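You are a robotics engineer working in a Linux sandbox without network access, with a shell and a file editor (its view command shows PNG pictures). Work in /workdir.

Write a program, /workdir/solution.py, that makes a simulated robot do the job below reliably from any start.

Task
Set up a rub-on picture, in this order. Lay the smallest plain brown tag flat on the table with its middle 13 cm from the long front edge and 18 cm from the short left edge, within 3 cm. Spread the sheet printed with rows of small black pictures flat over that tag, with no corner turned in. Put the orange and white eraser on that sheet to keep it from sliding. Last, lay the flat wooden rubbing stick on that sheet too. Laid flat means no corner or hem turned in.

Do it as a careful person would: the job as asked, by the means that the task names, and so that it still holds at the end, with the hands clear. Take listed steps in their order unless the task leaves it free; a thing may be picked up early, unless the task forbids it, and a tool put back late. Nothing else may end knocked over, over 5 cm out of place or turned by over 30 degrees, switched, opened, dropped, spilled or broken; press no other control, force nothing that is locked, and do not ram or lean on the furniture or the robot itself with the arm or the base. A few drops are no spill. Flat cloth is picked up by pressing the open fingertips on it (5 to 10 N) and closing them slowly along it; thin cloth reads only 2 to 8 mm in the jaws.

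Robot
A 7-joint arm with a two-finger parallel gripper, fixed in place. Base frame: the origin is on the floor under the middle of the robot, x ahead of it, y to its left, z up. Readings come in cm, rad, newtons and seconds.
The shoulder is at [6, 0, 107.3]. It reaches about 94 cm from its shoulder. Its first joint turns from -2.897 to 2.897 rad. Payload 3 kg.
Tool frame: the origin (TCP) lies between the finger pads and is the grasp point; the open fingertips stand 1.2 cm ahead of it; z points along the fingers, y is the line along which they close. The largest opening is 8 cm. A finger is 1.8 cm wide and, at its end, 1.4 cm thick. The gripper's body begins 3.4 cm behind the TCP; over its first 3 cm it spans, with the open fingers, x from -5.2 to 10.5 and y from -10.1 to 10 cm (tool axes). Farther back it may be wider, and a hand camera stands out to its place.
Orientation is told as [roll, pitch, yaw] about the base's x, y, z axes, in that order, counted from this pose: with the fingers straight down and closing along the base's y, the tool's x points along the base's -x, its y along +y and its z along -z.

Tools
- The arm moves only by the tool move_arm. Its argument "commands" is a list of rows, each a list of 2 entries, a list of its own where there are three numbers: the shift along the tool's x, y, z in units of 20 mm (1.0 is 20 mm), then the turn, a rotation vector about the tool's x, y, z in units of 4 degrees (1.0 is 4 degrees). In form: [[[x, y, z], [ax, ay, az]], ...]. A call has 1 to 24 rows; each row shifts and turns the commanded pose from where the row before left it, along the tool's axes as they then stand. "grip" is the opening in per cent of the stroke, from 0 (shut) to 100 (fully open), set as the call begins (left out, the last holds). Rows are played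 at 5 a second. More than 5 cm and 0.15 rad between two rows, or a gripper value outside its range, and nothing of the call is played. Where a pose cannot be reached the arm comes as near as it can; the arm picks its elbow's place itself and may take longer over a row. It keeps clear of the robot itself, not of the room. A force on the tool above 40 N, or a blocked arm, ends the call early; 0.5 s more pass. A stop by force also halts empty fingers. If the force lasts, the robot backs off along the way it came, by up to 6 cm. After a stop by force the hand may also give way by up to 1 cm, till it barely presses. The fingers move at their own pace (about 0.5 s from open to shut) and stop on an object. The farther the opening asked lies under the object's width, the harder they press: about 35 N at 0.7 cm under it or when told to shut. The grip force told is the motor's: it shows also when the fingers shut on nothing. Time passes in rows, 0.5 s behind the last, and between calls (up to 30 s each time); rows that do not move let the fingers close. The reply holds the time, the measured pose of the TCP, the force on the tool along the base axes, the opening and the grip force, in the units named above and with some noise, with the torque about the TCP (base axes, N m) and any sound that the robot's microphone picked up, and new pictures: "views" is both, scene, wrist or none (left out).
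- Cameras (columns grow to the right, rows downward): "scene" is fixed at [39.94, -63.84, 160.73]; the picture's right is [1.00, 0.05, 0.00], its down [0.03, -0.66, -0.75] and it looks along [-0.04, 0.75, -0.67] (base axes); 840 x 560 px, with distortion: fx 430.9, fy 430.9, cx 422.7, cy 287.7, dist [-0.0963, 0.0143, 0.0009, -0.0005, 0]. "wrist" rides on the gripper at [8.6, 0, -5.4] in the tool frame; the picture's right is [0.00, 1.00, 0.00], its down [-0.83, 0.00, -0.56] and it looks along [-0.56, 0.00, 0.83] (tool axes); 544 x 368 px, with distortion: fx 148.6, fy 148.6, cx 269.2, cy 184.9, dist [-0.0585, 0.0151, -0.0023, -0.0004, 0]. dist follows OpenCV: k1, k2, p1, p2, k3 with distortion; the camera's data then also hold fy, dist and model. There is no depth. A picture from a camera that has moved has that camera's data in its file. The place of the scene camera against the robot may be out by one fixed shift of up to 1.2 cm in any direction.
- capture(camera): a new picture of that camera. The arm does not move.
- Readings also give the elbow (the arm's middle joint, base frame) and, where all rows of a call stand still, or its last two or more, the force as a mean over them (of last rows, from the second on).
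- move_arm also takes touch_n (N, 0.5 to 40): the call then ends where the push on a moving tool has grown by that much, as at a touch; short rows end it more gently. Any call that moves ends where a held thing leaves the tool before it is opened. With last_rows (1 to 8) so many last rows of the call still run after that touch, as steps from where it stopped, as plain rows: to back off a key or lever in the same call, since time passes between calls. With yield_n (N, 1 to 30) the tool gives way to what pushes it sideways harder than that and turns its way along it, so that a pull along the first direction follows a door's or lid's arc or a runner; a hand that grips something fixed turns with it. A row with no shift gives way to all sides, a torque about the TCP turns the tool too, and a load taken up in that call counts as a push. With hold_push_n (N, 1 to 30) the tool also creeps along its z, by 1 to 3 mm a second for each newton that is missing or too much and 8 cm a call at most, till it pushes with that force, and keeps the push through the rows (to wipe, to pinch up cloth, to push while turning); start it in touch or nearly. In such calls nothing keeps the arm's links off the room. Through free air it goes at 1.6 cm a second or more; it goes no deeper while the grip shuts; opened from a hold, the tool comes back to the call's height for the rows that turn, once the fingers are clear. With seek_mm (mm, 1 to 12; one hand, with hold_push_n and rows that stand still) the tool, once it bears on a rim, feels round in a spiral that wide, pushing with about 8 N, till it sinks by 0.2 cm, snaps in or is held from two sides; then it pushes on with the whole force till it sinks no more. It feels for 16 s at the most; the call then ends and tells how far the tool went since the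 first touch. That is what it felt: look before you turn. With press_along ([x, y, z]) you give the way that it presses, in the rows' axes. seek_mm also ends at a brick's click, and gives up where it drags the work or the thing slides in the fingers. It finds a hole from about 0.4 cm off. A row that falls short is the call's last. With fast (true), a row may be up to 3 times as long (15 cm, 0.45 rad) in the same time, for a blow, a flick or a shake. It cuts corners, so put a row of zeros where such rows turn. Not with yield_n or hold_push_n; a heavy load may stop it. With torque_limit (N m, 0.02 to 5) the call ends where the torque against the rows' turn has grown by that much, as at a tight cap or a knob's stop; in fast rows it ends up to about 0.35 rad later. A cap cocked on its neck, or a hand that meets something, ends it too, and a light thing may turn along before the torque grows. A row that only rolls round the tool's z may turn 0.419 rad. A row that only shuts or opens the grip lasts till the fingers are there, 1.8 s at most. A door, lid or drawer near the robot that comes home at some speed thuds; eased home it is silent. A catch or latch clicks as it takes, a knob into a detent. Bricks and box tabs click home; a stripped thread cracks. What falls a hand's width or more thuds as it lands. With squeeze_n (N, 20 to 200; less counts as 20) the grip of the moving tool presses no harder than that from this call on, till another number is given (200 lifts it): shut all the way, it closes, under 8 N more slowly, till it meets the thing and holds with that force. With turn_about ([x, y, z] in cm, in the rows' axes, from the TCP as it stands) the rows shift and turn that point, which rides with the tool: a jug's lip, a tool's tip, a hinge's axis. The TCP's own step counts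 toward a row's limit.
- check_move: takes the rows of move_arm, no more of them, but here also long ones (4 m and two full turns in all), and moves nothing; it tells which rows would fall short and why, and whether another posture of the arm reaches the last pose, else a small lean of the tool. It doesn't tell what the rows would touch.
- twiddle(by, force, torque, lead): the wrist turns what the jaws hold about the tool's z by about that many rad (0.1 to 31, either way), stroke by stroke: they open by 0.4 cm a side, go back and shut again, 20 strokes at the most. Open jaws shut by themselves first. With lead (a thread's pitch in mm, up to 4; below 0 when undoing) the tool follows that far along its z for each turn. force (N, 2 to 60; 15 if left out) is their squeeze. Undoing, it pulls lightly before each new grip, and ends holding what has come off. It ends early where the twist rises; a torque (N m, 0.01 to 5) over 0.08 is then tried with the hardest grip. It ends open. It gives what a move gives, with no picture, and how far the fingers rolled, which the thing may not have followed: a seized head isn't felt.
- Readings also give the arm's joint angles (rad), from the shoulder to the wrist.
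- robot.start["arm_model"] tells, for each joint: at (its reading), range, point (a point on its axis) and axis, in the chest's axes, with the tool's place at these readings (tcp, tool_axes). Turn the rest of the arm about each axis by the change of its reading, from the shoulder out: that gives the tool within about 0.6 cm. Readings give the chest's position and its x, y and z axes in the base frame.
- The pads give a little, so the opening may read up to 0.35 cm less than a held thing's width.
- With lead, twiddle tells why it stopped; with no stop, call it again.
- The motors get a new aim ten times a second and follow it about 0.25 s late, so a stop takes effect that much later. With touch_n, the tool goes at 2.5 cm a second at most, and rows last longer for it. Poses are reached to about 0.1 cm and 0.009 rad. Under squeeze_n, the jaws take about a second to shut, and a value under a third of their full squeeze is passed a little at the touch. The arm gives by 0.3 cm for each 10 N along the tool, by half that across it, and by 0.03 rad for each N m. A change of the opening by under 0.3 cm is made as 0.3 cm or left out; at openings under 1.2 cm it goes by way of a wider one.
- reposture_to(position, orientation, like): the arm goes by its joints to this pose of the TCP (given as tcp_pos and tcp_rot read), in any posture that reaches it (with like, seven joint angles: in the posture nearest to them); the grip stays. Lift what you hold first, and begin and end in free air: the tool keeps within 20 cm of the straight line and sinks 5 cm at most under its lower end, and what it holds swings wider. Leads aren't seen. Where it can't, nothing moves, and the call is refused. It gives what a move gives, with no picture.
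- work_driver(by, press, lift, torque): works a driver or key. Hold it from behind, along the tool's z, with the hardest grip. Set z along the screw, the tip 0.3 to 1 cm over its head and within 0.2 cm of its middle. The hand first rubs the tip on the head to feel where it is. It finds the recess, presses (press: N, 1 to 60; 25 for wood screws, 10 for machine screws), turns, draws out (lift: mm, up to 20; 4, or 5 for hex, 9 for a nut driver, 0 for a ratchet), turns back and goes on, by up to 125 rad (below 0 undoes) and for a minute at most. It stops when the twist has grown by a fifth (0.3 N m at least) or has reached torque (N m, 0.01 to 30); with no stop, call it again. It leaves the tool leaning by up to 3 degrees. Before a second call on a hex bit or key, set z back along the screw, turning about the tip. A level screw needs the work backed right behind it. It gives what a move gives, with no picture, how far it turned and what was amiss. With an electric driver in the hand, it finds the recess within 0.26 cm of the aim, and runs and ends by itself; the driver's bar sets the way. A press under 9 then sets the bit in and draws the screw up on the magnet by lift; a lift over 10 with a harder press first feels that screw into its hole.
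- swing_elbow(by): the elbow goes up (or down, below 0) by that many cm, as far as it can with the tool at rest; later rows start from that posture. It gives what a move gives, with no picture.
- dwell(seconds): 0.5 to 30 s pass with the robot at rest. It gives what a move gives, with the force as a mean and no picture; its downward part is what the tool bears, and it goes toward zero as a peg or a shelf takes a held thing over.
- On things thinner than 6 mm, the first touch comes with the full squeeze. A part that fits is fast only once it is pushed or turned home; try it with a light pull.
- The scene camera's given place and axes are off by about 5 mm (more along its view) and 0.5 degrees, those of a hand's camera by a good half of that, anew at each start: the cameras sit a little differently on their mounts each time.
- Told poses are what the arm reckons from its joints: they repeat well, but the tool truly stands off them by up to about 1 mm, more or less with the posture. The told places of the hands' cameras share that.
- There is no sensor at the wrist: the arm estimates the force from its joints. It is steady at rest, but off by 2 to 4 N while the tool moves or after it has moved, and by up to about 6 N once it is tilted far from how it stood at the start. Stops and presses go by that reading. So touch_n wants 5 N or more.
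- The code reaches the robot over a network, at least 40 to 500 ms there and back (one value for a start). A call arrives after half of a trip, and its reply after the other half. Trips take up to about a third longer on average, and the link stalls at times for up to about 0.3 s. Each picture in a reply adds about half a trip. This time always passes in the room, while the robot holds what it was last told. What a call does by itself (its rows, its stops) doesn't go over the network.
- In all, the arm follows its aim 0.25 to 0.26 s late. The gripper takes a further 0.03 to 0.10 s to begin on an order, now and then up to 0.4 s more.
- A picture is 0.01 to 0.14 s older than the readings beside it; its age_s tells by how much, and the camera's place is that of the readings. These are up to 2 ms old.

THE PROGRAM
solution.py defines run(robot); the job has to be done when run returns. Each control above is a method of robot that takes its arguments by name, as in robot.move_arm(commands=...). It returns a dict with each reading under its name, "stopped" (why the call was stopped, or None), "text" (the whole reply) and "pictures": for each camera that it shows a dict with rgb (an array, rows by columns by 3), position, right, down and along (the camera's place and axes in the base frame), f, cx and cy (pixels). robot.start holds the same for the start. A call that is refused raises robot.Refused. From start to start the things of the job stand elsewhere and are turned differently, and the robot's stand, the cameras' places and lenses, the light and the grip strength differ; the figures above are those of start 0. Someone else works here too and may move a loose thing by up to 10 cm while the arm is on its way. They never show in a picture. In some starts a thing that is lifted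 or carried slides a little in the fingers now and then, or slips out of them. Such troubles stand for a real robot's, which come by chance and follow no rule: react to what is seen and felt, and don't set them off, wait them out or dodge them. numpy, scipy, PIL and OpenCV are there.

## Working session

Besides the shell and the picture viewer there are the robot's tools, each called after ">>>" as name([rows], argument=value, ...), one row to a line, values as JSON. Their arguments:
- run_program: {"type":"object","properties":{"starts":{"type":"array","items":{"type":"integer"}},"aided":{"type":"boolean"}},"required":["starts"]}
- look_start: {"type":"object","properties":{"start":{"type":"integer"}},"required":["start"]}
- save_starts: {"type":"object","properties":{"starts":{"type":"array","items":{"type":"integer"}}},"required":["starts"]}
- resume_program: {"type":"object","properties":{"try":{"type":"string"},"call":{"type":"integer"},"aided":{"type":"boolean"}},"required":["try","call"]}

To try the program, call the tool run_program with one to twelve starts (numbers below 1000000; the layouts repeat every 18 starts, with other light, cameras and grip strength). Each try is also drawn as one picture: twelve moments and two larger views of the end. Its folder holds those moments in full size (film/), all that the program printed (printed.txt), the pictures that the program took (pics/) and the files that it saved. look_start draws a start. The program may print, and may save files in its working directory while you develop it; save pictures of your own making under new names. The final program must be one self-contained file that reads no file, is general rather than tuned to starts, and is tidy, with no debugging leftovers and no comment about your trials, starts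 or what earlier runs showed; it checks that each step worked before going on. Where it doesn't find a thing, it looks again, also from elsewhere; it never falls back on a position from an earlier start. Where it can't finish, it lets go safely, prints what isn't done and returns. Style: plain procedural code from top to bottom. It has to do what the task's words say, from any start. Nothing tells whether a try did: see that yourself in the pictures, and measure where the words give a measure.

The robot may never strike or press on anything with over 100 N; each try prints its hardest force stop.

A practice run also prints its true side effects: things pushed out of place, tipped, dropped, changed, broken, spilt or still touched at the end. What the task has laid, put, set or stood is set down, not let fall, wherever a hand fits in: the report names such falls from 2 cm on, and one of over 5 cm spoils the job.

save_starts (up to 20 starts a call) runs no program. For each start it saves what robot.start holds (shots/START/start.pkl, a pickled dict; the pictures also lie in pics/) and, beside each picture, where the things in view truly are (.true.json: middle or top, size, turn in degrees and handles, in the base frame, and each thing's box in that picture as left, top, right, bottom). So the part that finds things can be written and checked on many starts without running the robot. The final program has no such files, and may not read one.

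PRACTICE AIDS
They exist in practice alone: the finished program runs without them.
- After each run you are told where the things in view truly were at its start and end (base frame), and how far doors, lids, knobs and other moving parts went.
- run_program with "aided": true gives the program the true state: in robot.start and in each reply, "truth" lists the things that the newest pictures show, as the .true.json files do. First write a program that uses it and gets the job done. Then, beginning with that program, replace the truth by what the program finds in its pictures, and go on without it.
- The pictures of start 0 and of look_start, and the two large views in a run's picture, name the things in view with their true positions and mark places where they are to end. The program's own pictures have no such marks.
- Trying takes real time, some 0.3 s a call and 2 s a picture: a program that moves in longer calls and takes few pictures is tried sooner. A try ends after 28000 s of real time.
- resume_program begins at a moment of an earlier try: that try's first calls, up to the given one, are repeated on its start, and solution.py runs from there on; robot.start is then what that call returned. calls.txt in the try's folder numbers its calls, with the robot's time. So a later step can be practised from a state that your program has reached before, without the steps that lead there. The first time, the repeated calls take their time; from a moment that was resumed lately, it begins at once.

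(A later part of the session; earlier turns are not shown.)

```bash
cd /workdir; ls; wc -l src/*.py; cat src/i_look.py
```

```text
dev
pics
runs
shots
solution.py
src
start0
  106 src/a_head.py
  145 src/b_see.py
   41 src/c_cal.py
  153 src/d_find.py
   40 src/e_map.py
  119 src/f_arm.py
  348 src/g_plan.py
  116 src/h_move.py
  224 src/i_look.py
  248 src/j_job.py
  139 src/z_debug.py
 1679 total

# ---------------------------------------------------------------- looking

def view_from_above(robot, spot):
    """A picture with the camera looking straight down on the spot, or from as near as it gets."""
    direction = bearing(np.array(spot, float))
    rotation = attitude(direction + np.pi - 0.1, np.radians(30), direction)
    position = np.append(np.array(spot) - (rotation @ CAMERA)[:2], state['travel'])
    distance = np.linalg.norm(position[:2] - state['shoulder'][:2])
    position[:2] += heading(direction) * (np.clip(distance, 42, 82) - distance)
    fly(robot, position, rotation)
    rest(robot, grip=100, views='wrist')
    return state['view']


def change_frame(views, origin, angle):
    """Goes over to the frame that has this origin and angle in the present one."""
    for view in views:
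        move_view(view, origin, angle)
    back = turned(-angle)
    state['shoulder'], state['position'] = back @ (state['shoulder'] - origin), back @ (state['position'] - origin)
    state['rotation'] = back @ state['rotation']
    state['travel'] -= origin[2]
    state['origin'] = state['origin'] + turned(state['angle']) @ origin
    state['angle'] += angle


def find_table(robot):
    """Looks round from high up and goes over to the table's frame. Gives the views."""
    views, level = [state['view']], state['position'][2]
    stand = state['shoulder'][:2]
    for directions in ((80, 45, 10), (-25, 110, -60)):
        for direction in np.radians(directions):
            fly(robot, np.append(stand + 46 * heading(direction), level + 10), attitude(direction))
            views.append(take_view(robot))
        grid = make_grid(stand - 90, stand + 90, 0.8)
        height = table_height(views, grid, level - np.arange(10, 60, 2.0))
        height = table_height(views, grid, height + np.arange(-2, 2.1, 0.25))
        corner = table_corner(views, make_grid(stand - 90, stand + 90, 0.4), height, stand)
        if corner is not None:
            change_frame(views, np.append(corner[:2], height), corner[2])
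            state['travel'] = 23.0
            return views
    raise RuntimeError("the table's corner was not found")


def sweep(robot):
    """Views from above of the whole part of the table that the arm reaches."""
    spots = ((64, 20), (58, 44), (36, 44), (19, 54), (0, 44), (19, 32), (-2, 22), (20, 14), (44, 20))
    return [view_from_above(robot, spot) for spot in spots]


def search_table(name, views):
    """The thing anywhere in the swept part of the table, or None."""
    match = find(name, views, (36, 34), 46, bases=np.arange(0, 5.0) if name == 'stick' else (0.0,))
    debug_match(name, match)  # DBG
    return match if match['score'] > SURE[name] else None


def survey(robot):
    """Finds the table, the camera's true place on the hand, the things and what stands about."""
    if debug_resume(robot): return  # DBG
    first_views = find_table(robot)
    views = sweep(robot)
    for _ in range(2):
        error = mount_error(first_views + views, make_grid((1, 1), (76, 72), 0.2))
        for view in first_views + views:
            remount(view, error)
        state['mount'] += error[:6]
        change_frame(first_views + views, error[6] * UP, 0.0)
    state['travel'] = 23.0
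    corner = table_corner(views, make_grid((-10, -10), (85, 70), 0.25), 0.0, state['shoulder'][:2])
    if corner is None or np.linalg.norm(corner[:2]) > 4:
        raise RuntimeError("the table's corner was not found again from above")
    change_frame(first_views + views, np.append(corner[:2], 0), corner[2])
    for again in (False, True):
        if again and len(state['things']) < len(SIZE):
            views = sweep(robot)
        for name in SIZE:
            match = None if name in state['things'] else search_table(name, views)
            if match is not None:
                state['things'][name] = match
    missing = [name for name in SIZE if name not in state['things']]
    if missing:
        raise RuntimeError('not found: ' + ', '.join(missing))
    grid = make_grid(*MAPPED, 0.4)
    heights = map_table(first_views + views, grid)
    for name, thing in state['things'].items():
        heights[inside(grid['xy'], name, thing['pose'], 1.0) & (heights < 4)] = 0
    stick = state['things']['stick']
    support = np.linalg.norm(grid['xy'] - stick['pose'][:2], axis=-1) < SIZE['stick'][0] / 2 + 0.4
    heights[support] = np.maximum(heights[support], stick['base'])
    state.update(grid=grid, heights=heights, travel=max(23.0, heights.max() + 7))
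    debug_survey()  # DBG


def feel_table(robot):
    """Corrects the table's height by a light touch on a bare spot near the tag's.

    Pictures from above hardly tell a higher table from a camera that sits farther back."""
    spots = state['grid']['xy'][::5, ::5][bare_room(occupied([]) > 0)[::5, ::5] > 5]
    spots = spots[np.argsort(np.linalg.norm(spots - GOAL, axis=1))]
    hold, space = make_hold((0, 0), FINGERS_DOWN, 0.0), free_space(None, 0.0)
    poses = (np.append(spot, bearing(spot)) for spot in spots)
    pose = next((pose for pose in poses if room_to_reach(space, hold, pose, 0.0) > 2 * LEAST_ROOM), None)
    if pose is None:
        raise RuntimeError('there is no bare spot on the table')
    position, rotation = hand_at(hold, pose, 0.0)
    fly(robot, way_up(position, rotation)[-1], rotation)
    move(robot, [(position + 2.5 * UP, rotation)], grip=0)
    for _ in range(2):
        if not move(robot, [(position - 2.5 * UP, rotation)], step=0.2, touch_n=6):
            raise RuntimeError('no touch where the table should be')
    error = state['position'][2] - position[2]
    debug_log('FELT %.2f -> %.2f' % (error, state['origin'][2] + error))  # DBG
    change_frame([], error * UP, 0.0)
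    state['mount'][2] -= error
    rise(robot)


def share_in_view(name, view):
    thing = state['things'][name]
    spots = {'xy': placed(box_points(*SIZE[name][:2], 0.5), thing['pose'])[None]}
    return np.isfinite(from_above(view, spots, thing['base'] + SIZE[name][2])[..., 0]).mean()


def raised(name):
    """True if the thing may lie on something or lean on it."""
    return state['things'][name]['base'] > 0 or read(state['heights'], state['grid'], outline(name), 0.0).max() > 1


def share_under_sheet():
    tag, sheet = (state['things'][name]['pose'] for name in ('tag', 'sheet'))
    return inside(placed(box_points(*SIZE['tag'][:2], 0.5), tag), 'sheet', sheet).mean()


def update(name, views, radius=13.0):
    """Looks for the thing round the place where it is expected, and keeps its pose if it is there."""
    thing = state['things'][name]
    match = find(name, views, thing['pose'][:2], radius, (thing['base'],), least_seen=0.5 if name == 'sheet' else 0.7)
    if name == 'tag' and share_under_sheet() > 0:
        if match['score'] < SURE['tag'] or not tag_on_top(match['pose'], views):
            match = find(name, views, thing['pose'][:2], 7.0,
                         hidden_by=state['things']['sheet']['pose'], least_seen=0.25)
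    debug_match(name, match)  # DBG
    if match['score'] < SURE[name]:
        return False
    if name in ('sheet', 'stick'):
        match['pose'][2] = thing['pose'][2] + wrap(match['pose'][2] - thing['pose'][2], np.pi)
    state['things'][name] = match
    return True


def tag_on_top(pose, views):
    """False if the sheet's pale face shows where it overlaps a tag at this pose."""
    spots = placed(np.vstack([box_points(6.4, 4.0, 0.3, middle=-0.8), tag_rim(-0.4)]), pose)
    spots = spots[inside(spots, 'sheet', state['things']['sheet']['pose'], -0.2)]
    if len(spots) < 5:
        return True
    warmth = warmth_of(middle_value([from_above(view, {'xy': spots[None]}, SIZE['tag'][2]) for view in views]))
    return (warmth > -0.08).sum() > (warmth <= -0.08).sum()


def corners_out(view):
    """True if the sheet covers the wood at all four of its corners."""
    corners = lattice((-1, 1), (-1, 1), step=2) * (np.array(SIZE['sheet'][:2]) / 2 - 1.0)
    spots = placed(corners[:, None] + box_points(0.8, 0.8, 0.2), state['things']['sheet']['pose'])
    wooden = looks_wooden(from_above(view, {'xy': spots}, 0.0)).mean(1)
    debug_log('CORNERS %s' % np.round(wooden, 2))  # DBG
    return wooden.max() < 0.9


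def glance(name, view):
    """Looks for a thing in a view that was aimed elsewhere. A slanted view only tells a clear move."""
    before = state['things'][name]
    slant = np.linalg.norm(before['pose'][:2] - view['position'][:2]) / view['position'][2]
    found = update(name, [view])
    if slant > 0.7 and np.linalg.norm(state['things'][name]['pose'][:2] - before['pose'][:2]) < 1.2 * slant:
        state['things'][name] = before
    return found


def search(robot, name, views):
    """Looks for a thing that the view from above didn't show: from the sides, then all over."""
    spot = state['things'][name]['pose'][:2]
    outward, sideways = (heading(bearing(spot) + angle) for angle in (0, np.pi / 2))
    for side in (-1, 1):
        views = views + [view_from_above(robot, spot - 8 * outward + side * 12 * sideways)]
        if update(name, views, 18.0) or update(name, views[-1:], 18.0):
            return
    match = search_table(name, sweep(robot))
    if match is None:
        raise RuntimeError('the %s is not to be seen' % name)
    state['things'][name] = match


def measure_stick(robot):
    """Tells how the stick lies from straight above and from both its sides."""
    pose = state['things']['stick']['pose']
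    views = [view_from_above(robot, placed((0, side), pose)) for side in (12, -12, 0)]
    update('stick', views[-1:], 6.0)
    match = stick_in_space(state['things']['stick']['pose'], views)
    debug_match('stick', match)  # DBG
    if match['score'] < SURE['stick']:
        raise RuntimeError('it is not clear how the stick lies')
    state['things']['stick'] = match


def look(robot, name):
    """Sees from above where the thing is now, and the others that show in the same picture."""
    things = state['things']
    before = things[name]
    view = view_from_above(robot, before['pose'][:2] - 4 * heading(bearing(before['pose'])))
    for other in ('sheet', 'tag', 'eraser', 'stick'):
        if other != name and not raised(other) and share_in_view(other, view) > 0.9:
            glance(other, view)
    if not update(name, [view]) and not (name == 'tag' and share_under_sheet() > 0.7):
        search(robot, name, [view])
    if name == 'sheet' and not glance('tag', view) and share_under_sheet() < 0.5:
        search(robot, 'tag', [view])
    unmoved = np.linalg.norm(things[name]['pose'][:2] - before['pose'][:2]) < 1
    if name == 'stick' and not (before['base'] and unmoved) and raised(name):
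        measure_stick(robot)
```

```bash
cd /workdir; cat src/j_job.py
```

```text
# ---------------------------------------------------------------- handling

def come_over(robot, name, hold, top):
    """Brings the fingertips close over the thing, looking again on the way down.

    Gives the thing's pose as seen from close by. It must still lie where the plan has it."""
    planned = state['things'][name]['pose']
    position, rotation = hand_at(hold, planned, top)
    way = way_up(position, rotation)[::-1]
    fly(robot, way[0], rotation)
    grip = {'grip': percent(hold['opening']), 'squeeze_n': 200}
    for height in (8.0,) if name == 'sheet' else (8.0, 2.8):
        points = [point for point in way if position[2] + height + 1 < point[2] < state['position'][2] - 1]
        move(robot, [(point, rotation) for point in [*points, above(position, rotation, height)]], **grip)
        if state['things'][name]['slope']:
            continue
        seen = update(name, [take_view(robot)])
        pose = state['things'][name]['pose']
        if np.linalg.norm(pose[:2] - planned[:2]) > 1.5 or abs(wrap(pose[2] - planned[2])) > 0.4:
            raise RuntimeError('the %s has moved' % name)
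        if not seen and height > 5:
            raise RuntimeError('the %s is not under the hand' % name)
    return state['things'][name]['pose']


def carry(robot, name, plan):
    """Picks the thing up, carries it low along the planned way and sets it down."""
    thing, way = state['things'][name], plan['way']
    pose = come_over(robot, name, plan['hold'], thing['base'])
    position, rotation = hand_at(plan['hold'], pose, thing['base'])
    touch_down(robot, position, rotation, SIZE[name][2])
    move(robot, [(state['position'] + GRIP[name]['lift'] * UP, rotation)])
    state['held'] = name
    rest(robot, 6, grip=percent(SIZE[name][1] - 1.0), squeeze_n=20)
    if not still_held():
        raise RuntimeError('the fingers missed the %s' % name)
    held = dict(plan['held'], offset=plan['held']['offset'] + (state['position'] - position) * UP)
    move(robot, [(state['position'] + (way[0, 3] - thing['base']) * UP, rotation)], step=0.6)
    state['things'][name].update(base=0.0, slope=0.0)
    move(robot, [hand_at(held, step[:3], step[3]) for step in way[1:]], step=2.0)
    if not still_held():
        raise RuntimeError('the %s slipped out' % name)
    position, rotation = hand_at(held, way[-1, :3], 0.3)
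    touch_down(robot, position, rotation, 1.0)
    move(robot, [(state['position'] + 0.1 * UP, rotation)])
    rest(robot, 3, grip=percent(SIZE[name][1] + RELEASE), squeeze_n=200)
    state['held'] = None
    state['things'][name]['pose'] = way[-1, :3]
    rise(robot)


def slide(robot, name, hold, way, arch=False):
    """Presses the fingertips on the thing, which they are just over, and draws it along the way.

    With arch, the fingers first close a little, so that the sheet rises between them."""
    top = state['things'][name]['base'] + SIZE[name][2]
    position, rotation = hand_at(hold, way[0], top)
    touch_down(robot, position, rotation)
    press = {'hold_push_n': ARCH_FORCE if arch else SLIDE_FORCE, 'press_along': (rotation.T @ -UP).tolist()}
    rest(robot, 4, **press)
    if arch:
        rest(robot, 4, grip=91, **press)
    state['things'][name]['pose'] = way[-1]
    move(robot, [hand_at(hold, pose, top) for pose in way[1:]], step=0.5 if arch else 0.8, **press)
    move(robot, [(state['position'] + 2 * UP, state['rotation'])], step=1.0)
    rise(robot)


def fetch(robot, name, targets, stopover=None):
    """One step toward having the thing at one of the targets."""
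    kind, plan = plan_fetch(name, targets, stopover)
    debug_plan(name, kind, plan)  # DBG
    if kind == 'carry':
        carry(robot, name, plan)
    else:
        correction = come_over(robot, name, plan['hold'], SIZE[name][2]) - plan['way'][0]
        slide(robot, name, plan['hold'], plan['way'] + np.linspace(correction * (1, 1, 0), 0, len(plan['way'])))


def slide_sheet(robot, target, presses, arch=False):
    """Slides the sheet to the target pose, by the first of the presses that the hand can make."""
    things = state['things']
    things['sheet']['pose'][2] = target[2] + wrap(things['sheet']['pose'][2] - target[2], np.pi)
    plan = plan_sheet_slide(target, presses)
    if plan is None:
        raise RuntimeError('there is no safe way to slide the sheet')
    correction = come_over(robot, 'sheet', plan['hold'], 0.0) - plan['way'][0]
    tag = things['tag']
    if arch and not (glance('tag', state['view']) and things['tag'] is tag):
        raise RuntimeError('the tag is not before the sheet any more')
    slide(robot, 'sheet', plan['hold'], plan['way'] + np.linspace(correction, 0, len(plan['way'])), arch)


# ---------------------------------------------------------------- the job

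def tag_target():
    """The tag on its spot, square to the table, with its tip toward the sheet."""
    toward = angle_of(state['things']['sheet']['pose'][:2] - GOAL)
    return np.append(GOAL, np.pi / 2 if toward > np.pi / 4 else 0.0)


def tag_laid(within=2.0):
    return np.linalg.norm(state['things']['tag']['pose'][:2] - GOAL) < within


def sheet_spread():
    tag, sheet = (state['things'][name]['pose'] for name in ('tag', 'sheet'))
    return (np.linalg.norm(sheet[:2] - tag[:2]) < 1.5 and share_under_sheet() == 1
            and state['tag_covered'])


def on_sheet(name):
    things = state['things']
    return (inside(outline(name), 'sheet', things['sheet']['pose'], -1.0).all()
            and not (name == 'stick' and inside(outline(name), 'eraser', things['eraser']['pose'], 0.2).any()))


def clear_way(robot, blocks):
    """Moves the eraser or the stick aside if it is in the way. Gives True if it was."""
    for name in ('stick', 'eraser'):
        if blocks(outline(name)).any():
            look(robot, name)
            if blocks(outline(name)).any():
                fetch(robot, name, parking_poses(name))
                look(robot, name)
            return True
    return False


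def tag_step(robot):
    """Gives True once the tag lies on its spot with its tip toward the sheet; else goes a step on."""
    look(robot, 'tag')
    pose, target = state['things']['tag']['pose'], state['tag_target']
    if tag_laid(1.2) and abs(wrap(pose[2] - target[2])) < 0.2:
        return True
    if clear_way(robot, lambda points: inside(points, 'tag', target, 3.0)):
        return False
    sheet = state['things']['sheet']['pose']
    if share_under_sheet() > 0 and not tag_on_top(pose, [state['view']]) or inside(outline('sheet'), 'tag', target, 0.7).any():
        aside = sheet_poses(target)[0] + np.append(heading(target[2]) * 2, 0)
        slide_sheet(robot, aside, ANY_PRESS)
        look(robot, 'sheet')
        return False
    halfway = np.append(GOAL, pose[2] + wrap(target[2] - pose[2]) / 2)
    fetch(robot, 'tag', [target], halfway)
    return False


def sheet_step(robot):
    """Gives True once the sheet is over the tag or the tag needs laying again; else goes a step on.

    The stiff sheet would keep a crease from a pinch. So it is lined up with the tag, its edge is
    arched to get it onto the tag's tip, and from there it is slid on."""
    look(robot, 'sheet')
    tag, sheet = (state['things'][name]['pose'] for name in ('tag', 'sheet'))
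    ahead, aside = own_axes(sheet[:2], tag)
    meeting = SIZE['tag'][0] / 2 + SIZE['sheet'][1] / 2
    overlap = meeting - ahead
    square = abs(aside) < 1.5 and abs(wrap(sheet[2] - tag[2] - np.pi / 2, np.pi)) < 0.15
    state['tag_covered'] = share_under_sheet() > 0 and not tag_on_top(tag, [state['view']])
    state['sheet_flat'] = corners_out(state['view'])
    debug_sheet(overlap, aside, square)  # DBG
    if sheet_spread() or not tag_laid():
        return True
    if clear_way(robot, lambda points: sheet_lane(points, 1.2)):
        return False

    def overlapping(length):
        return np.append(placed((meeting - length, 0), tag), tag[2] + np.pi / 2)

    if state['tag_covered'] and overlap > 4.5:
        slide_sheet(robot, overlapping(meeting), END_PRESSES)
    elif state['tag_covered'] and overlap > 0.7:
        slide_sheet(robot, overlapping(6.0), [REAR_PRESS, *END_PRESSES])
    elif square and -3 < overlap <= 0.7:
        slide_sheet(robot, overlapping(1.6), [ARCH_PRESS], arch=True)
    else:
        slide_sheet(robot, overlapping(-1.5), ANY_PRESS)
    return False


def weight_step(robot, name):
    """Gives True once the thing lies on the sheet; else goes a step on."""
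    look(robot, name)
    if on_sheet(name) or not sheet_spread():
        return True
    sheet, angle = state['things']['sheet']['pose'], state['things'][name]['pose'][2]
    offsets = (2.6, 3.6, -2.6, -3.6) if name == 'eraser' else (-3.3, -4.3, -5.3, 3.3, 4.3, 5.3)
    fetch(robot, name, [np.append(placed((0, offset), sheet), option)
                        for offset in offsets for option in across(angle, sheet[2] + np.pi / 2)])
    return False


def repeat(robot, step, *arguments):
    """Repeats a step till it tells that it is through. After a mishap it lets go and looks anew."""
    mishaps = []
    for _ in range(25):
        debug_state()  # DBG
        try:
            let_go(robot)
            if step(robot, *arguments):
                return
        except (RuntimeError, robot.Refused) as mishap:
            debug_mishap(mishap)  # DBG
            mishaps.append(str(mishap))
            if len(mishaps) > 12:
                break
    raise RuntimeError(mishaps[-1] if mishaps else 'the steps made no headway')


def left_to_do():
    if 'heights' not in state:
        return ['all of the job']
    checks = {'the tag on its spot': tag_laid(), 'the sheet over the tag': sheet_spread(),
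              "the sheet's corners flat": state['sheet_flat'],
              'the eraser on the sheet': on_sheet('eraser'), 'the stick on the sheet': on_sheet('stick')}
    return [part for part, done in checks.items() if not done]


def run(robot):
    shoulder = np.array(robot.start['chest position'], float) + robot.start['arm_model']['point'][0]
    state.clear()
    state.update(origin=np.zeros(3), angle=0.0, mount=np.zeros(6), shoulder=shoulder, things={},
                 held=None, tag_covered=False, sheet_flat=False, travel=robot.start['tcp_pos'][2])
    note(robot.start)
    try:
        survey(robot)
        feel_table(robot)
        state['tag_target'] = tag_target()
        debug_stage(robot, 'tag')  # DBG
        for _ in range(4):
            if not (tag_laid() and state['tag_covered']):
                repeat(robot, tag_step)
            debug_stage(robot, 'sheet')  # DBG
            repeat(robot, sheet_step)
            for name in ('eraser', 'stick'):
                if tag_laid() and sheet_spread():
                    debug_stage(robot, name)  # DBG
                    repeat(robot, weight_step, name)
            if not left_to_do():
                break
    except (RuntimeError, robot.Refused) as trouble:
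        print('Stopped:', trouble)
        with contextlib.suppress(RuntimeError, robot.Refused):
            let_go(robot)
    undone = left_to_do()
    print('Not done: ' + '; '.join(undone) if undone else 'Done.')
```

```bash
cd /workdir; cat src/a_head.py src/b_see.py src/c_cal.py src/d_find.py
```

```text
"""Sets up a rub-on picture: tag on its spot, printed sheet over it, eraser and stick on the sheet.

Lengths are in cm, angles in rad. Once the table is found, everything is told in its frame: the
origin is the near left corner of its top, x runs along the front edge, y along the left edge.
"""
import contextlib
import functools

import cv2
import numpy as np
from scipy import ndimage, optimize, sparse
from scipy.sparse import csgraph
from scipy.spatial.transform import Rotation

GOAL = np.array([18.0, 13.0])

# Length, width and thickness of the things of the job.
SIZE = {'tag': (10.0, 6.0, 0.3), 'sheet': (21.0, 14.8, 0.0),
        'eraser': (6.2, 2.2, 1.2), 'stick': (11.4, 1.0, 0.2)}

# The likeness from which a match counts as the thing.
SURE = {'tag': 0.75, 'sheet': 0.8, 'eraser': 0.45, 'stick': 0.45}

# Opening on the way down, places along the thing to grip it at, skews (degrees) that the closing
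# fingers straighten, how far the fingertips come off the surface before they shut, and how much
# it matters that they land on the bare table.
GRIP = {'tag': {'opening': 8.0, 'along': (-3.5, -2.0, -0.3, 1.5), 'skews': (0, -20, 20), 'lift': 0.1, 'fuss': 10},
        'eraser': {'opening': 4.4, 'along': (-2.0, -1.0, 0.0, 1.0, 2.0), 'skews': (0, -15, 15, -30, 30), 'lift': 0.3, 'fuss': 1},
        'stick': {'opening': 3.6, 'along': (-1.5, 0.0, 1.5), 'skews': (0,), 'lift': 0.05, 'fuss': 6}}
EASY_GRIP = 7.0
DRAG_GAP = 1.0
RELEASE = 1.6
CARRY_LOW, CARRY_HIGH, HIGH_COST = 1.4, 4.2, 10

# Where the open fingertips press on the sheet to slide it: the spot in the sheet's own axes (x along
# its length, y toward the tag) and the hand's yaw.
ARCH_PRESS = ((0.0, 4.4), np.pi / 2)
MIDDLE_PRESS = ((0.0, 0.0), np.pi / 2)
REAR_PRESS = ((0.0, -5.8), np.pi / 2)
END_PRESSES = [((-8.5, 0.0), 0.0), ((8.5, 0.0), 0.0)]
ANY_PRESS = [MIDDLE_PRESS, REAR_PRESS, *END_PRESSES]
SLIDE_FORCE, ARCH_FORCE = 6, 14

# The arm: usable length from shoulder to wrist, the wrist's place from the TCP, and the yaws
# (from the direction in which the arm points) that its last joint allows.
ARM_LENGTH, WRIST_BEHIND, WRIST_ASIDE, WRIST_RADIUS = 70.6, 20.7, 8.8, 6.5
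YAW_MIDDLE, YAW_SPAN = np.radians(45), np.radians(147)

# The hand in tool axes: its camera, and boxes round its body and what stands out from it.
CAMERA = np.array([8.6, 0.0, -5.4])
BODY_BOXES = [((-2.0, 2.0), (-10.1, 10.1), (-5.4, -3.4)), ((-2.8, 2.8), (-10.1, 10.1), (-11.0, -7.0)),
              ((-5.2, -3.2), (-1.7, 1.7), (-8.2, -4.4)), ((4.0, 6.0), (-1.0, 1.0), (-10.0, -7.0)),
              ((7.2, 10.6), (-1.6, 1.6), (-8.4, -4.6)), ((-3.0, 3.0), (-9.0, -5.0), (-15.0, -11.0))]
LEAST_ROOM = 1.0

# The part of the table's plane that is mapped, and the spacing of the map's levels.
MAPPED = ((-4.0, -4.0), (84.0, 80.0))
LEVEL = 0.5

UP = np.array([0.0, 0.0, 1.0])
FINGERS_DOWN = np.diag([-1.0, 1.0, -1.0])

state = {}


# ---------------------------------------------------------------- geometry

def heading(angle):
    return np.array([np.cos(angle), np.sin(angle)])


def angle_of(vector):
    return np.arctan2(vector[1], vector[0])


def wrap(angle, period=2 * np.pi):
    return (angle + period / 2) % period - period / 2


def turned(angle):
    return Rotation.from_rotvec(angle * UP).as_matrix()


def placed(points, pose):
    """Points given in a thing's own axes, with the thing at pose (x, y, angle)."""
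    c, s = np.cos(pose[2]), np.sin(pose[2])
    return np.asarray(points, float) @ np.array([[c, s], [-s, c]]) + pose[:2]


def own_axes(points, pose):
    return placed(np.asarray(points, float) - pose[:2], np.array([0, 0, -pose[2]]))


def lattice(*spans, step):
    """Points that fill the box with these (low, high) spans, its faces included."""
    axes = [np.linspace(a, b, int(np.ceil((b - a) / step)) + 1) for a, b in spans]
    return np.stack(np.meshgrid(*axes, indexing='ij'), -1).reshape(-1, len(spans))


def finger_boxes(opening):
    half = opening / 2
    boxes = [((-0.9, 0.9), (half, half + 1.4), (-0.8, 1.2)),
             ((-1.0, 1.0), (half, half + 2.1), (-2.0, -0.8)),
             ((-1.1, 1.1), (half + 0.4, half + 2.8), (-3.4, -2.0))]
    return boxes + [(x, (-y[1], -y[0]), z) for x, y, z in boxes]


# ---------------------------------------------------------------- pictures

def project(view, points):
    """Pixel column, pixel row and depth of points."""
    x, y, depth = np.moveaxis((points - view['position']) @ view['axes'], -1, 0)
    x, y = x / np.maximum(depth, 0.1), y / np.maximum(depth, 0.1)
    k1, k2, p1, p2, k3 = view['dist']
    r = np.minimum(x * x + y * y, 9.0)
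    gain = 1 + r * (k1 + r * (k2 + r * k3))
    return (view['cx'] + view['f'] * (x * gain + 2 * p1 * x * y + p2 * (r + 2 * x * x)),
            view['cy'] + view['fy'] * (y * gain + p1 * (r + 2 * y * y) + 2 * p2 * x * y), depth)


def make_view(picture, position, rotation, opening):
    """A picture in three channels (lightness, redness, yellowness; logarithmic, with the
    table's wood at zero), blank where the hand is in the way. Poses are in the base frame."""
    view = {key: picture[key] for key in ('f', 'fy', 'cx', 'cy', 'dist')}
    view['position'] = np.array(picture['position'], float)
    view['axes'] = np.array([picture['right'], picture['down'], picture['along']], float).T
    hidden = np.zeros(picture['rgb'].shape[:2], np.uint8)
    for box in finger_boxes(opening) + [((-2.0, 2.2), (-10.5, 10.5), (-8.0, -3.3))]:
        column, row, _ = project(view, lattice(*box, step=1.0) @ rotation.T + position)
        hull = cv2.convexHull(np.int32(np.stack([column, row], -1)))
        cv2.fillConvexPoly(hidden, hull, 1)
    hidden = cv2.dilate(hidden, np.ones((15, 15), np.uint8)) > 0
    red, green, blue = np.moveaxis(np.log(picture['rgb'].astype(np.float32) + 4), -1, 0)
    colour = np.dstack([(red + green + blue) / 3, red - green, green - blue])
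    warmth = warmth_of(colour) - np.median(warmth_of(colour[hidden]))
    wood = ~hidden & (warmth > 0.3) & (warmth < 0.7) & (colour[..., 0] > 4.0)
    grey_hand = np.median(colour[hidden], axis=0)
    colour -= np.median(colour[wood], axis=0) if wood.sum() > 500 else grey_hand + (0, 0.2, 0.25)
    colour[hidden] = np.nan
    view['colour'] = colour
    return view


def move_view(view, origin, angle):
    """Tells the view's camera in a frame that has this origin and is turned by this angle."""
    view['position'] = turned(-angle) @ (view['position'] - origin)
    view['axes'] = turned(-angle) @ view['axes']


def make_grid(low, high, step):
    xs, ys = (np.arange(a, b + step / 2, step) for a, b in zip(low, high))
    return {'low': np.array(low, float), 'step': step,
            'xy': np.stack(np.meshgrid(xs, ys), -1)}


def read(image, grid, points, outside=np.nan):
    """Values of an image that lies on the grid, at these points."""
    cells = np.moveaxis((points - grid['low']) / grid['step'], -1, 0)[::-1]
    return ndimage.map_coordinates(image, cells, order=1, cval=outside, output=np.float32)


def from_above(view, grid, height):
    """What the view shows of the level plane at this height; NaN where it shows nothing."""
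    points = np.dstack([grid['xy'], np.full(grid['xy'].shape[:2], height)])
    column, row, depth = project(view, points)
    image = cv2.remap(view['colour'], np.float32(column), np.float32(row), cv2.INTER_LINEAR,
                      borderMode=cv2.BORDER_CONSTANT, borderValue=(np.nan,) * 3)
    ray = points - view['position']
    image[(depth < 1) | (np.hypot(ray[..., 0], ray[..., 1]) > -2.2 * ray[..., 2])] = np.nan
    return image


def blur(image, cells):
    """Gaussian blur that leaves blanks blank and doesn't spread them."""
    known = np.isfinite(image)
    total = cv2.GaussianBlur(np.where(known, image, 0).astype(np.float32), (0, 0), cells)
    weight = cv2.GaussianBlur(known.astype(np.float32), (0, 0), cells)
    return np.where(known, total / np.maximum(weight, 1e-6), np.nan)


def middle_value(images):
    """Median over a stack of images, blanks left out."""
    stack = np.sort(images, axis=0)
    count = np.isfinite(stack).sum(0, keepdims=True)
    low = np.take_along_axis(stack, np.maximum(count - 1, 0) // 2, 0)
    high = np.take_along_axis(stack, count // 2, 0)
    return (low[0] + high[0]) / 2


def disc(cells):
    size = 2 * int(round(cells)) + 1
    return cv2.getStructuringElement(cv2.MORPH_ELLIPSE, (size, size))


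def warmth_of(image):
    return image[..., 1] + image[..., 2]


# ---------------------------------------------------------------- the table

def table_height(views, grid, heights):
    """The height at which the views agree best about the details on the wooden top."""
    scores = []
    for height in heights:
        details = []
        for view in views:
            image = from_above(view, grid, height)
            detail = blur(image[..., 0], 0.8) - blur(image[..., 0], 3)
            details.append(np.where(blur(warmth_of(image), 8) > -0.3, detail, np.nan))
        details = np.clip(details, -0.3, 0.3)
        shared = (np.isfinite(details).sum(0) - 1) * np.nansum(details ** 2, 0)
        scores.append((np.nansum(details, 0) ** 2 - np.nansum(details ** 2, 0)).sum()
                      / max(shared.sum(), 1e-6))
    return heights[int(np.argmax(scores))]


def table_corner(views, grid, height, stand):
    """Near left corner of the top and the direction of its front edge, or None.

    The table's sides show only from outside, so the top is what no view takes for floor."""
    warmth = np.array([blur(warmth_of(from_above(v, grid, height)), 0.7) for v in views])
    seen = np.isfinite(warmth).any(0)
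    warmth = np.sort(warmth, axis=0)
    warmth = np.where(np.isfinite(warmth[3]), warmth[1], warmth[0])
    labels, count = ndimage.label(cv2.morphologyEx(np.uint8(warmth > -0.24), cv2.MORPH_OPEN, disc(2)))
    if count == 0:
        return None
    top = ndimage.binary_fill_holes(labels == 1 + np.argmax(np.bincount(labels.ravel())[1:]))
    rim = top & ~ndimage.binary_erosion(top) & ndimage.binary_erosion(seen, iterations=3)
    smooth = blur(np.float32(top), 2.5)
    inward = np.stack(np.gradient(smooth)[::-1], -1)[rim]
    inward /= np.maximum(np.linalg.norm(inward, axis=1, keepdims=True), 1e-6)
    points = grid['xy'][rim] - inward * grid['step'] / 2

    def straight_edge(direction):
        offsets = np.sort(points[inward @ direction > 0.9] @ direction)
        if len(offsets) == 0:
            return 0, 0.0
        counts = np.searchsorted(offsets, offsets + 0.9) - np.arange(len(offsets))
        first = int(np.argmax(counts))
        return counts[first] * grid['step'], offsets[first:first + counts[first]].mean()

    best, most = None, 0
    for angle in np.radians(np.arange(-180, 180, 0.25)):
        along, across = heading(angle), heading(angle + np.pi / 2)
        (left_length, left), (front_length, front) = straight_edge(along), straight_edge(across)
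        if (min(left_length, front_length) > 12 and left_length + front_length > most
                and stand @ across < front and stand @ along > left):
            best, most = np.append(left * along + front * across, angle), left_length + front_length
    return best


def remount(view, error):
    """Corrects the view's camera by a shift and a turn, both told in the camera's own axes."""
    view['position'] = view['position'] + view['axes'] @ error[:3]
    view['axes'] = view['axes'] @ Rotation.from_rotvec(error[3:6]).as_matrix()


def mount_error(views, grid):
    """The camera's shift and turn on its mount and the table's height that make the views agree."""
    lightness = np.array([from_above(view, grid, 0.0)[..., 0] for view in views])
    details = np.array([blur(image, 1.2) - blur(image, 5) for image in lightness])
    images = np.uint8(np.clip(128 + 250 * np.nan_to_num([middle_value(details), *details]), 0, 255))
    marks = cv2.goodFeaturesToTrack(images[0], 150, 0.01, 10, blockSize=7)
    numbers, rays, places, axes = [], [], [], []
    for view, image, detail in zip(views, images[1:], details):
        found, tracked, _ = cv2.calcOpticalFlowPyrLK(images[0], image, marks, None, winSize=(17, 17), maxLevel=1)
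        for number in np.flatnonzero(tracked):
            mark, spot = marks[number, 0], found[number, 0]
            patches = cv2.getRectSubPix(images[0], (17, 17), mark), cv2.getRectSubPix(image, (17, 17), spot)
            if (np.isfinite(cv2.getRectSubPix(np.float32(detail), (21, 21), spot)).all()
                    and cv2.matchTemplate(*patches, cv2.TM_CCOEFF_NORMED)[0, 0] > 0.75):
                numbers.append(number)
                rays.append((np.append(grid['low'] + grid['step'] * spot, 0) - view['position']) @ view['axes'])
                places.append(view['position'])
                axes.append(view['axes'])
    if len(numbers) < 60:
        return np.zeros(7)
    numbers, rays, places, axes = map(np.array, (numbers, rays, places, axes))
    counts = np.bincount(numbers)[numbers]
    usual = np.array([0.3, 0.3, 0.3, 0.006, 0.006, 0.006, 1.0])

    def scatter(scaled):
        error = scaled * usual
        origins = places + axes @ error[:3]
        ways = np.einsum('nij,nj->ni', axes, Rotation.from_rotvec(error[3:6]).apply(rays))
        hits = (origins + ways * (error[6] - origins[:, 2:]) / ways[:, 2:])[:, :2]
        offsets = [hit - np.bincount(numbers, hit)[numbers] / counts for hit in hits.T]
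        return np.concatenate([*offsets, 0.05 * scaled])

    return optimize.least_squares(scatter, np.zeros(7), loss='cauchy', f_scale=0.1).x * usual


# ---------------------------------------------------------------- finding the things

def ramp(values, zero, one):
    return np.clip((values - zero) / (one - zero), 0, 1)


def box_points(length, width, step, middle=0.0):
    return lattice((middle - length / 2, middle + length / 2), (-width / 2, width / 2), step=step)


def rim_points(corners, step=0.25):
    corners = np.asarray(corners, float)
    return np.vstack([np.linspace(a, b, int(np.linalg.norm(b - a) / step) + 1, endpoint=False)
                      for a, b in zip(corners, np.roll(corners, -1, axis=0))])


def box_rim(length, width, middle=0.0):
    return rim_points(np.array([[1, 1], [-1, 1], [-1, -1], [1, -1]]) * (length / 2, width / 2) + (middle, 0))


def cues(name, image, step):
    """Maps (0 to 1) of what tells the thing from its surroundings."""
    light, red, yellow = np.moveaxis(blur(image, 0.6), -1, 0)
    if name == 'tag':
        line, patch = (cv2.morphologyEx(np.nan_to_num(light), cv2.MORPH_CLOSE, disc(radius / step)) - light
                       for radius in (0.7, 3.6))
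        brown = np.exp(-((red - 0.02) / 0.08) ** 2 - ((yellow - 0.06) / 0.12) ** 2)
        return [np.tanh(line / 0.15), brown * ramp(patch, 0.04, 0.14)]
    if name == 'sheet':
        spread = np.sqrt(np.maximum(blur(light ** 2, 1 / step) - blur(light, 1 / step) ** 2, 0))
        return [ramp(red + yellow, -0.05, -0.24), ramp(spread, 0.08, 0.2)]
    if name == 'eraser':
        return [ramp(red, 0.14, 0.3), ramp(red + yellow, -0.25, -0.45) * ramp(light, -0.05, 0.28)]
    return [np.exp(-((red + 0.065) / 0.045) ** 2 - ((yellow + 0.04) / 0.07) ** 2) * ramp(light, -0.5, -0.2)]


def tag_rim(grown):
    end, side, cut = 5 + grown, 3 + grown, 2 + 0.6 * grown
    return rim_points([(-end, -side), (end - cut, -side), (end, cut - side),
                       (end, side - cut), (end - cut, side), (-end, side)])


def pattern(name):
    """The thing's look in its own axes, as parts: (points, number of the cue, weight)."""
    length, width, _ = SIZE[name]
    if name == 'tag':
        eyelet = 0.4 * heading(np.arange(24) * np.pi / 12).T + (3.8, 0)
        face = box_points(6.4, 4.0, 0.5, middle=-0.8)
        return [(np.vstack([tag_rim(-0.15), eyelet]), 0, 0.8), (face, 0, -0.8),
                (np.vstack([face, tag_rim(-0.6)]), 1, 0.6), (tag_rim(0.7), 1, -0.6)]
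    if name == 'sheet':
        within, around = (np.vstack([box_rim(length + side * d, width + side * d) for d in (0.3, 0.7, 1.6)])
                          for side in (-1, 1))
        return [(within, 0, 0.6), (around, 0, -0.6), (box_points(length - 3, width - 3, 0.7), 1, 0.6)]
    if name == 'eraser':
        around = np.vstack([box_rim(3.8 + d, width + d, middle=-1.1) for d in (0.5, 1.2)])
        return [(box_points(3.6, 2.0, 0.25, middle=-1.1), 0, 0.8), (around, 0, -0.8),
                (box_points(1.8, 1.8, 0.25, middle=2.0), 1, 0.4), (box_rim(3.0, 3.0, middle=2.0), 1, -0.4)]
    around = np.vstack([box_rim(length + d, width + d) for d in (0.5, 1.0)])
    ends = np.vstack([box_points(1.2, 0.6, 0.2, middle=side * (length / 2 + 0.8)) for side in (-1, 1)])
    return [(box_points(length - 0.2, 0.6, 0.2), 0, 1.2), (around, 0, -1.0), (ends, 0, -0.2)]


def likeness(parts, maps, grid, pose, least_seen):
    """How well the maps show the pattern at this pose: about 1 for the thing itself."""
    score = 0.0
    for points, cue, weight in parts:
        values = read(maps[cue], grid, placed(points, pose))
        seen = np.isfinite(values)
        score += weight * values[seen].sum() / max(seen.sum(), least_seen * len(points) if weight > 0 else 1)
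    return score


def rough_matches(parts, maps, grid, allowed, angles):
    """The few most promising poses whose middles lie on allowed cells."""
    step = 2 * grid['step']
    reach = int(max(np.linalg.norm(points, axis=1).max() for points, _, _ in parts) / step) + 1
    coarse = [cv2.GaussianBlur(np.float32(np.nan_to_num(image)), (0, 0), 0.8)[::2, ::2] for image in maps]
    peaks = []
    for angle in angles:
        kernels = np.zeros((len(maps), 2 * reach + 1, 2 * reach + 1), np.float32)
        for points, cue, weight in parts:
            cells = np.int32(np.round(placed(points, np.array([0, 0, angle])) / step)) + reach
            np.add.at(kernels[cue], (cells[:, 1], cells[:, 0]), weight / len(points))
        score = sum(cv2.filter2D(image, -1, kernel, borderType=cv2.BORDER_CONSTANT)
                    for image, kernel in zip(coarse, kernels))
        score = np.where(allowed[::2, ::2], score, -9)
        tops = score == cv2.dilate(score, np.ones((5, 5), np.uint8))
        order = np.argsort(-score[tops])[:3]
        peaks += [(value, *xy, angle) for value, xy in zip(score[tops][order], grid['xy'][::2, ::2][tops][order])]
    chosen = []
    for peak in np.array(sorted(peaks, reverse=True))[:, 1:]:
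        if len(chosen) < 5 and all(np.linalg.norm(peak[:2] - other[:2]) > 1.5 or abs(wrap(peak[2] - other[2])) > 0.35
                                   for other in chosen):
            chosen.append(peak)
    return chosen


def find(name, views, middle, radius, bases=(0.0,), hidden_by=None, least_seen=0.7):
    """Looks for the thing within the radius, lying at one of the base heights.

    Gives the best match: its pose, the height that it lies on and its likeness."""
    length, _, thickness = SIZE[name]
    step = 0.25 if name == 'sheet' else 0.2
    span = radius + 0.65 * length + 1
    grid = make_grid(np.maximum(np.subtract(middle, span), 0.5), np.add(middle, span), step)
    allowed = np.linalg.norm(grid['xy'] - middle, axis=-1) <= radius
    angles = np.radians(np.arange(0, 180, 4) if name in ('sheet', 'stick') else np.arange(0, 360, 9))
    parts, results = pattern(name), []
    for base in bases:
        maps = middle_value([cues(name, from_above(view, grid, base + thickness), step) for view in views])
        if hidden_by is not None:
            maps[:, inside(grid['xy'], 'sheet', hidden_by, 0.4)] = np.nan
        for guess in rough_matches(parts, maps, grid, allowed, angles):
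            fit = optimize.minimize(lambda pose: -likeness(parts, maps, grid, pose, least_seen), guess,
                                    method='Nelder-Mead',
                                    options={'initial_simplex': guess + np.diag([0.3, 0.3, 0.05, 0])[:, :3],
                                             'xatol': 0.005, 'fatol': 0.001, 'maxfev': 120})
            results.append({'pose': fit.x, 'base': base, 'slope': 0.0, 'score': -fit.fun})
    return max(results, key=lambda result: result['score'])


def stick_in_space(pose, views):
    """The stick as views from several sides show it: it may lie on something or lean on it."""
    grid = make_grid(pose[:2] - 14, pose[:2] + 14, 0.2)
    maps = [cues('stick', from_above(view, grid, 0.0), 0.2)[0] for view in views]
    parts = pattern('stick')

    def unlikeness(guess):
        score = 0.0
        for image, camera in zip(maps, (view['position'] for view in views)):
            for points, _, weight in parts:
                spread = camera[2] / (camera[2] - guess[3] - guess[4] * points[:, :1])
                seen_at = camera[:2] + (placed(points, guess[:3]) - camera[:2]) * spread
                score += weight * np.nan_to_num(read(image, grid, seen_at)).mean()
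        return -score / len(views)

    guesses = [np.append(pose, rest) for rest in lattice((0.2, 4.2), (-0.5, 0.5), step=0.1)]
    guess = min(guesses, key=unlikeness)
    fit = optimize.minimize(unlikeness, guess, method='Nelder-Mead',
                            options={'initial_simplex': guess + np.diag([0.3, 0.3, 0.03, 0.3, 0.05, 0])[:, :5],
                                     'maxfev': 300})
    height, slope = fit.x[3:]
    leans = abs(slope) > 0.1
    return {'pose': fit.x[:3], 'base': 0.0 if leans or height < 1 else height - SIZE['stick'][2],
            'slope': slope * leans, 'score': -fit.fun}


def inside(points, name, pose, margin=0.0):
    """Which points lie within the thing's outline, grown by the margin."""
    return (np.abs(own_axes(points, pose)) < np.array(SIZE[name][:2]) / 2 + margin).all(-1)
```

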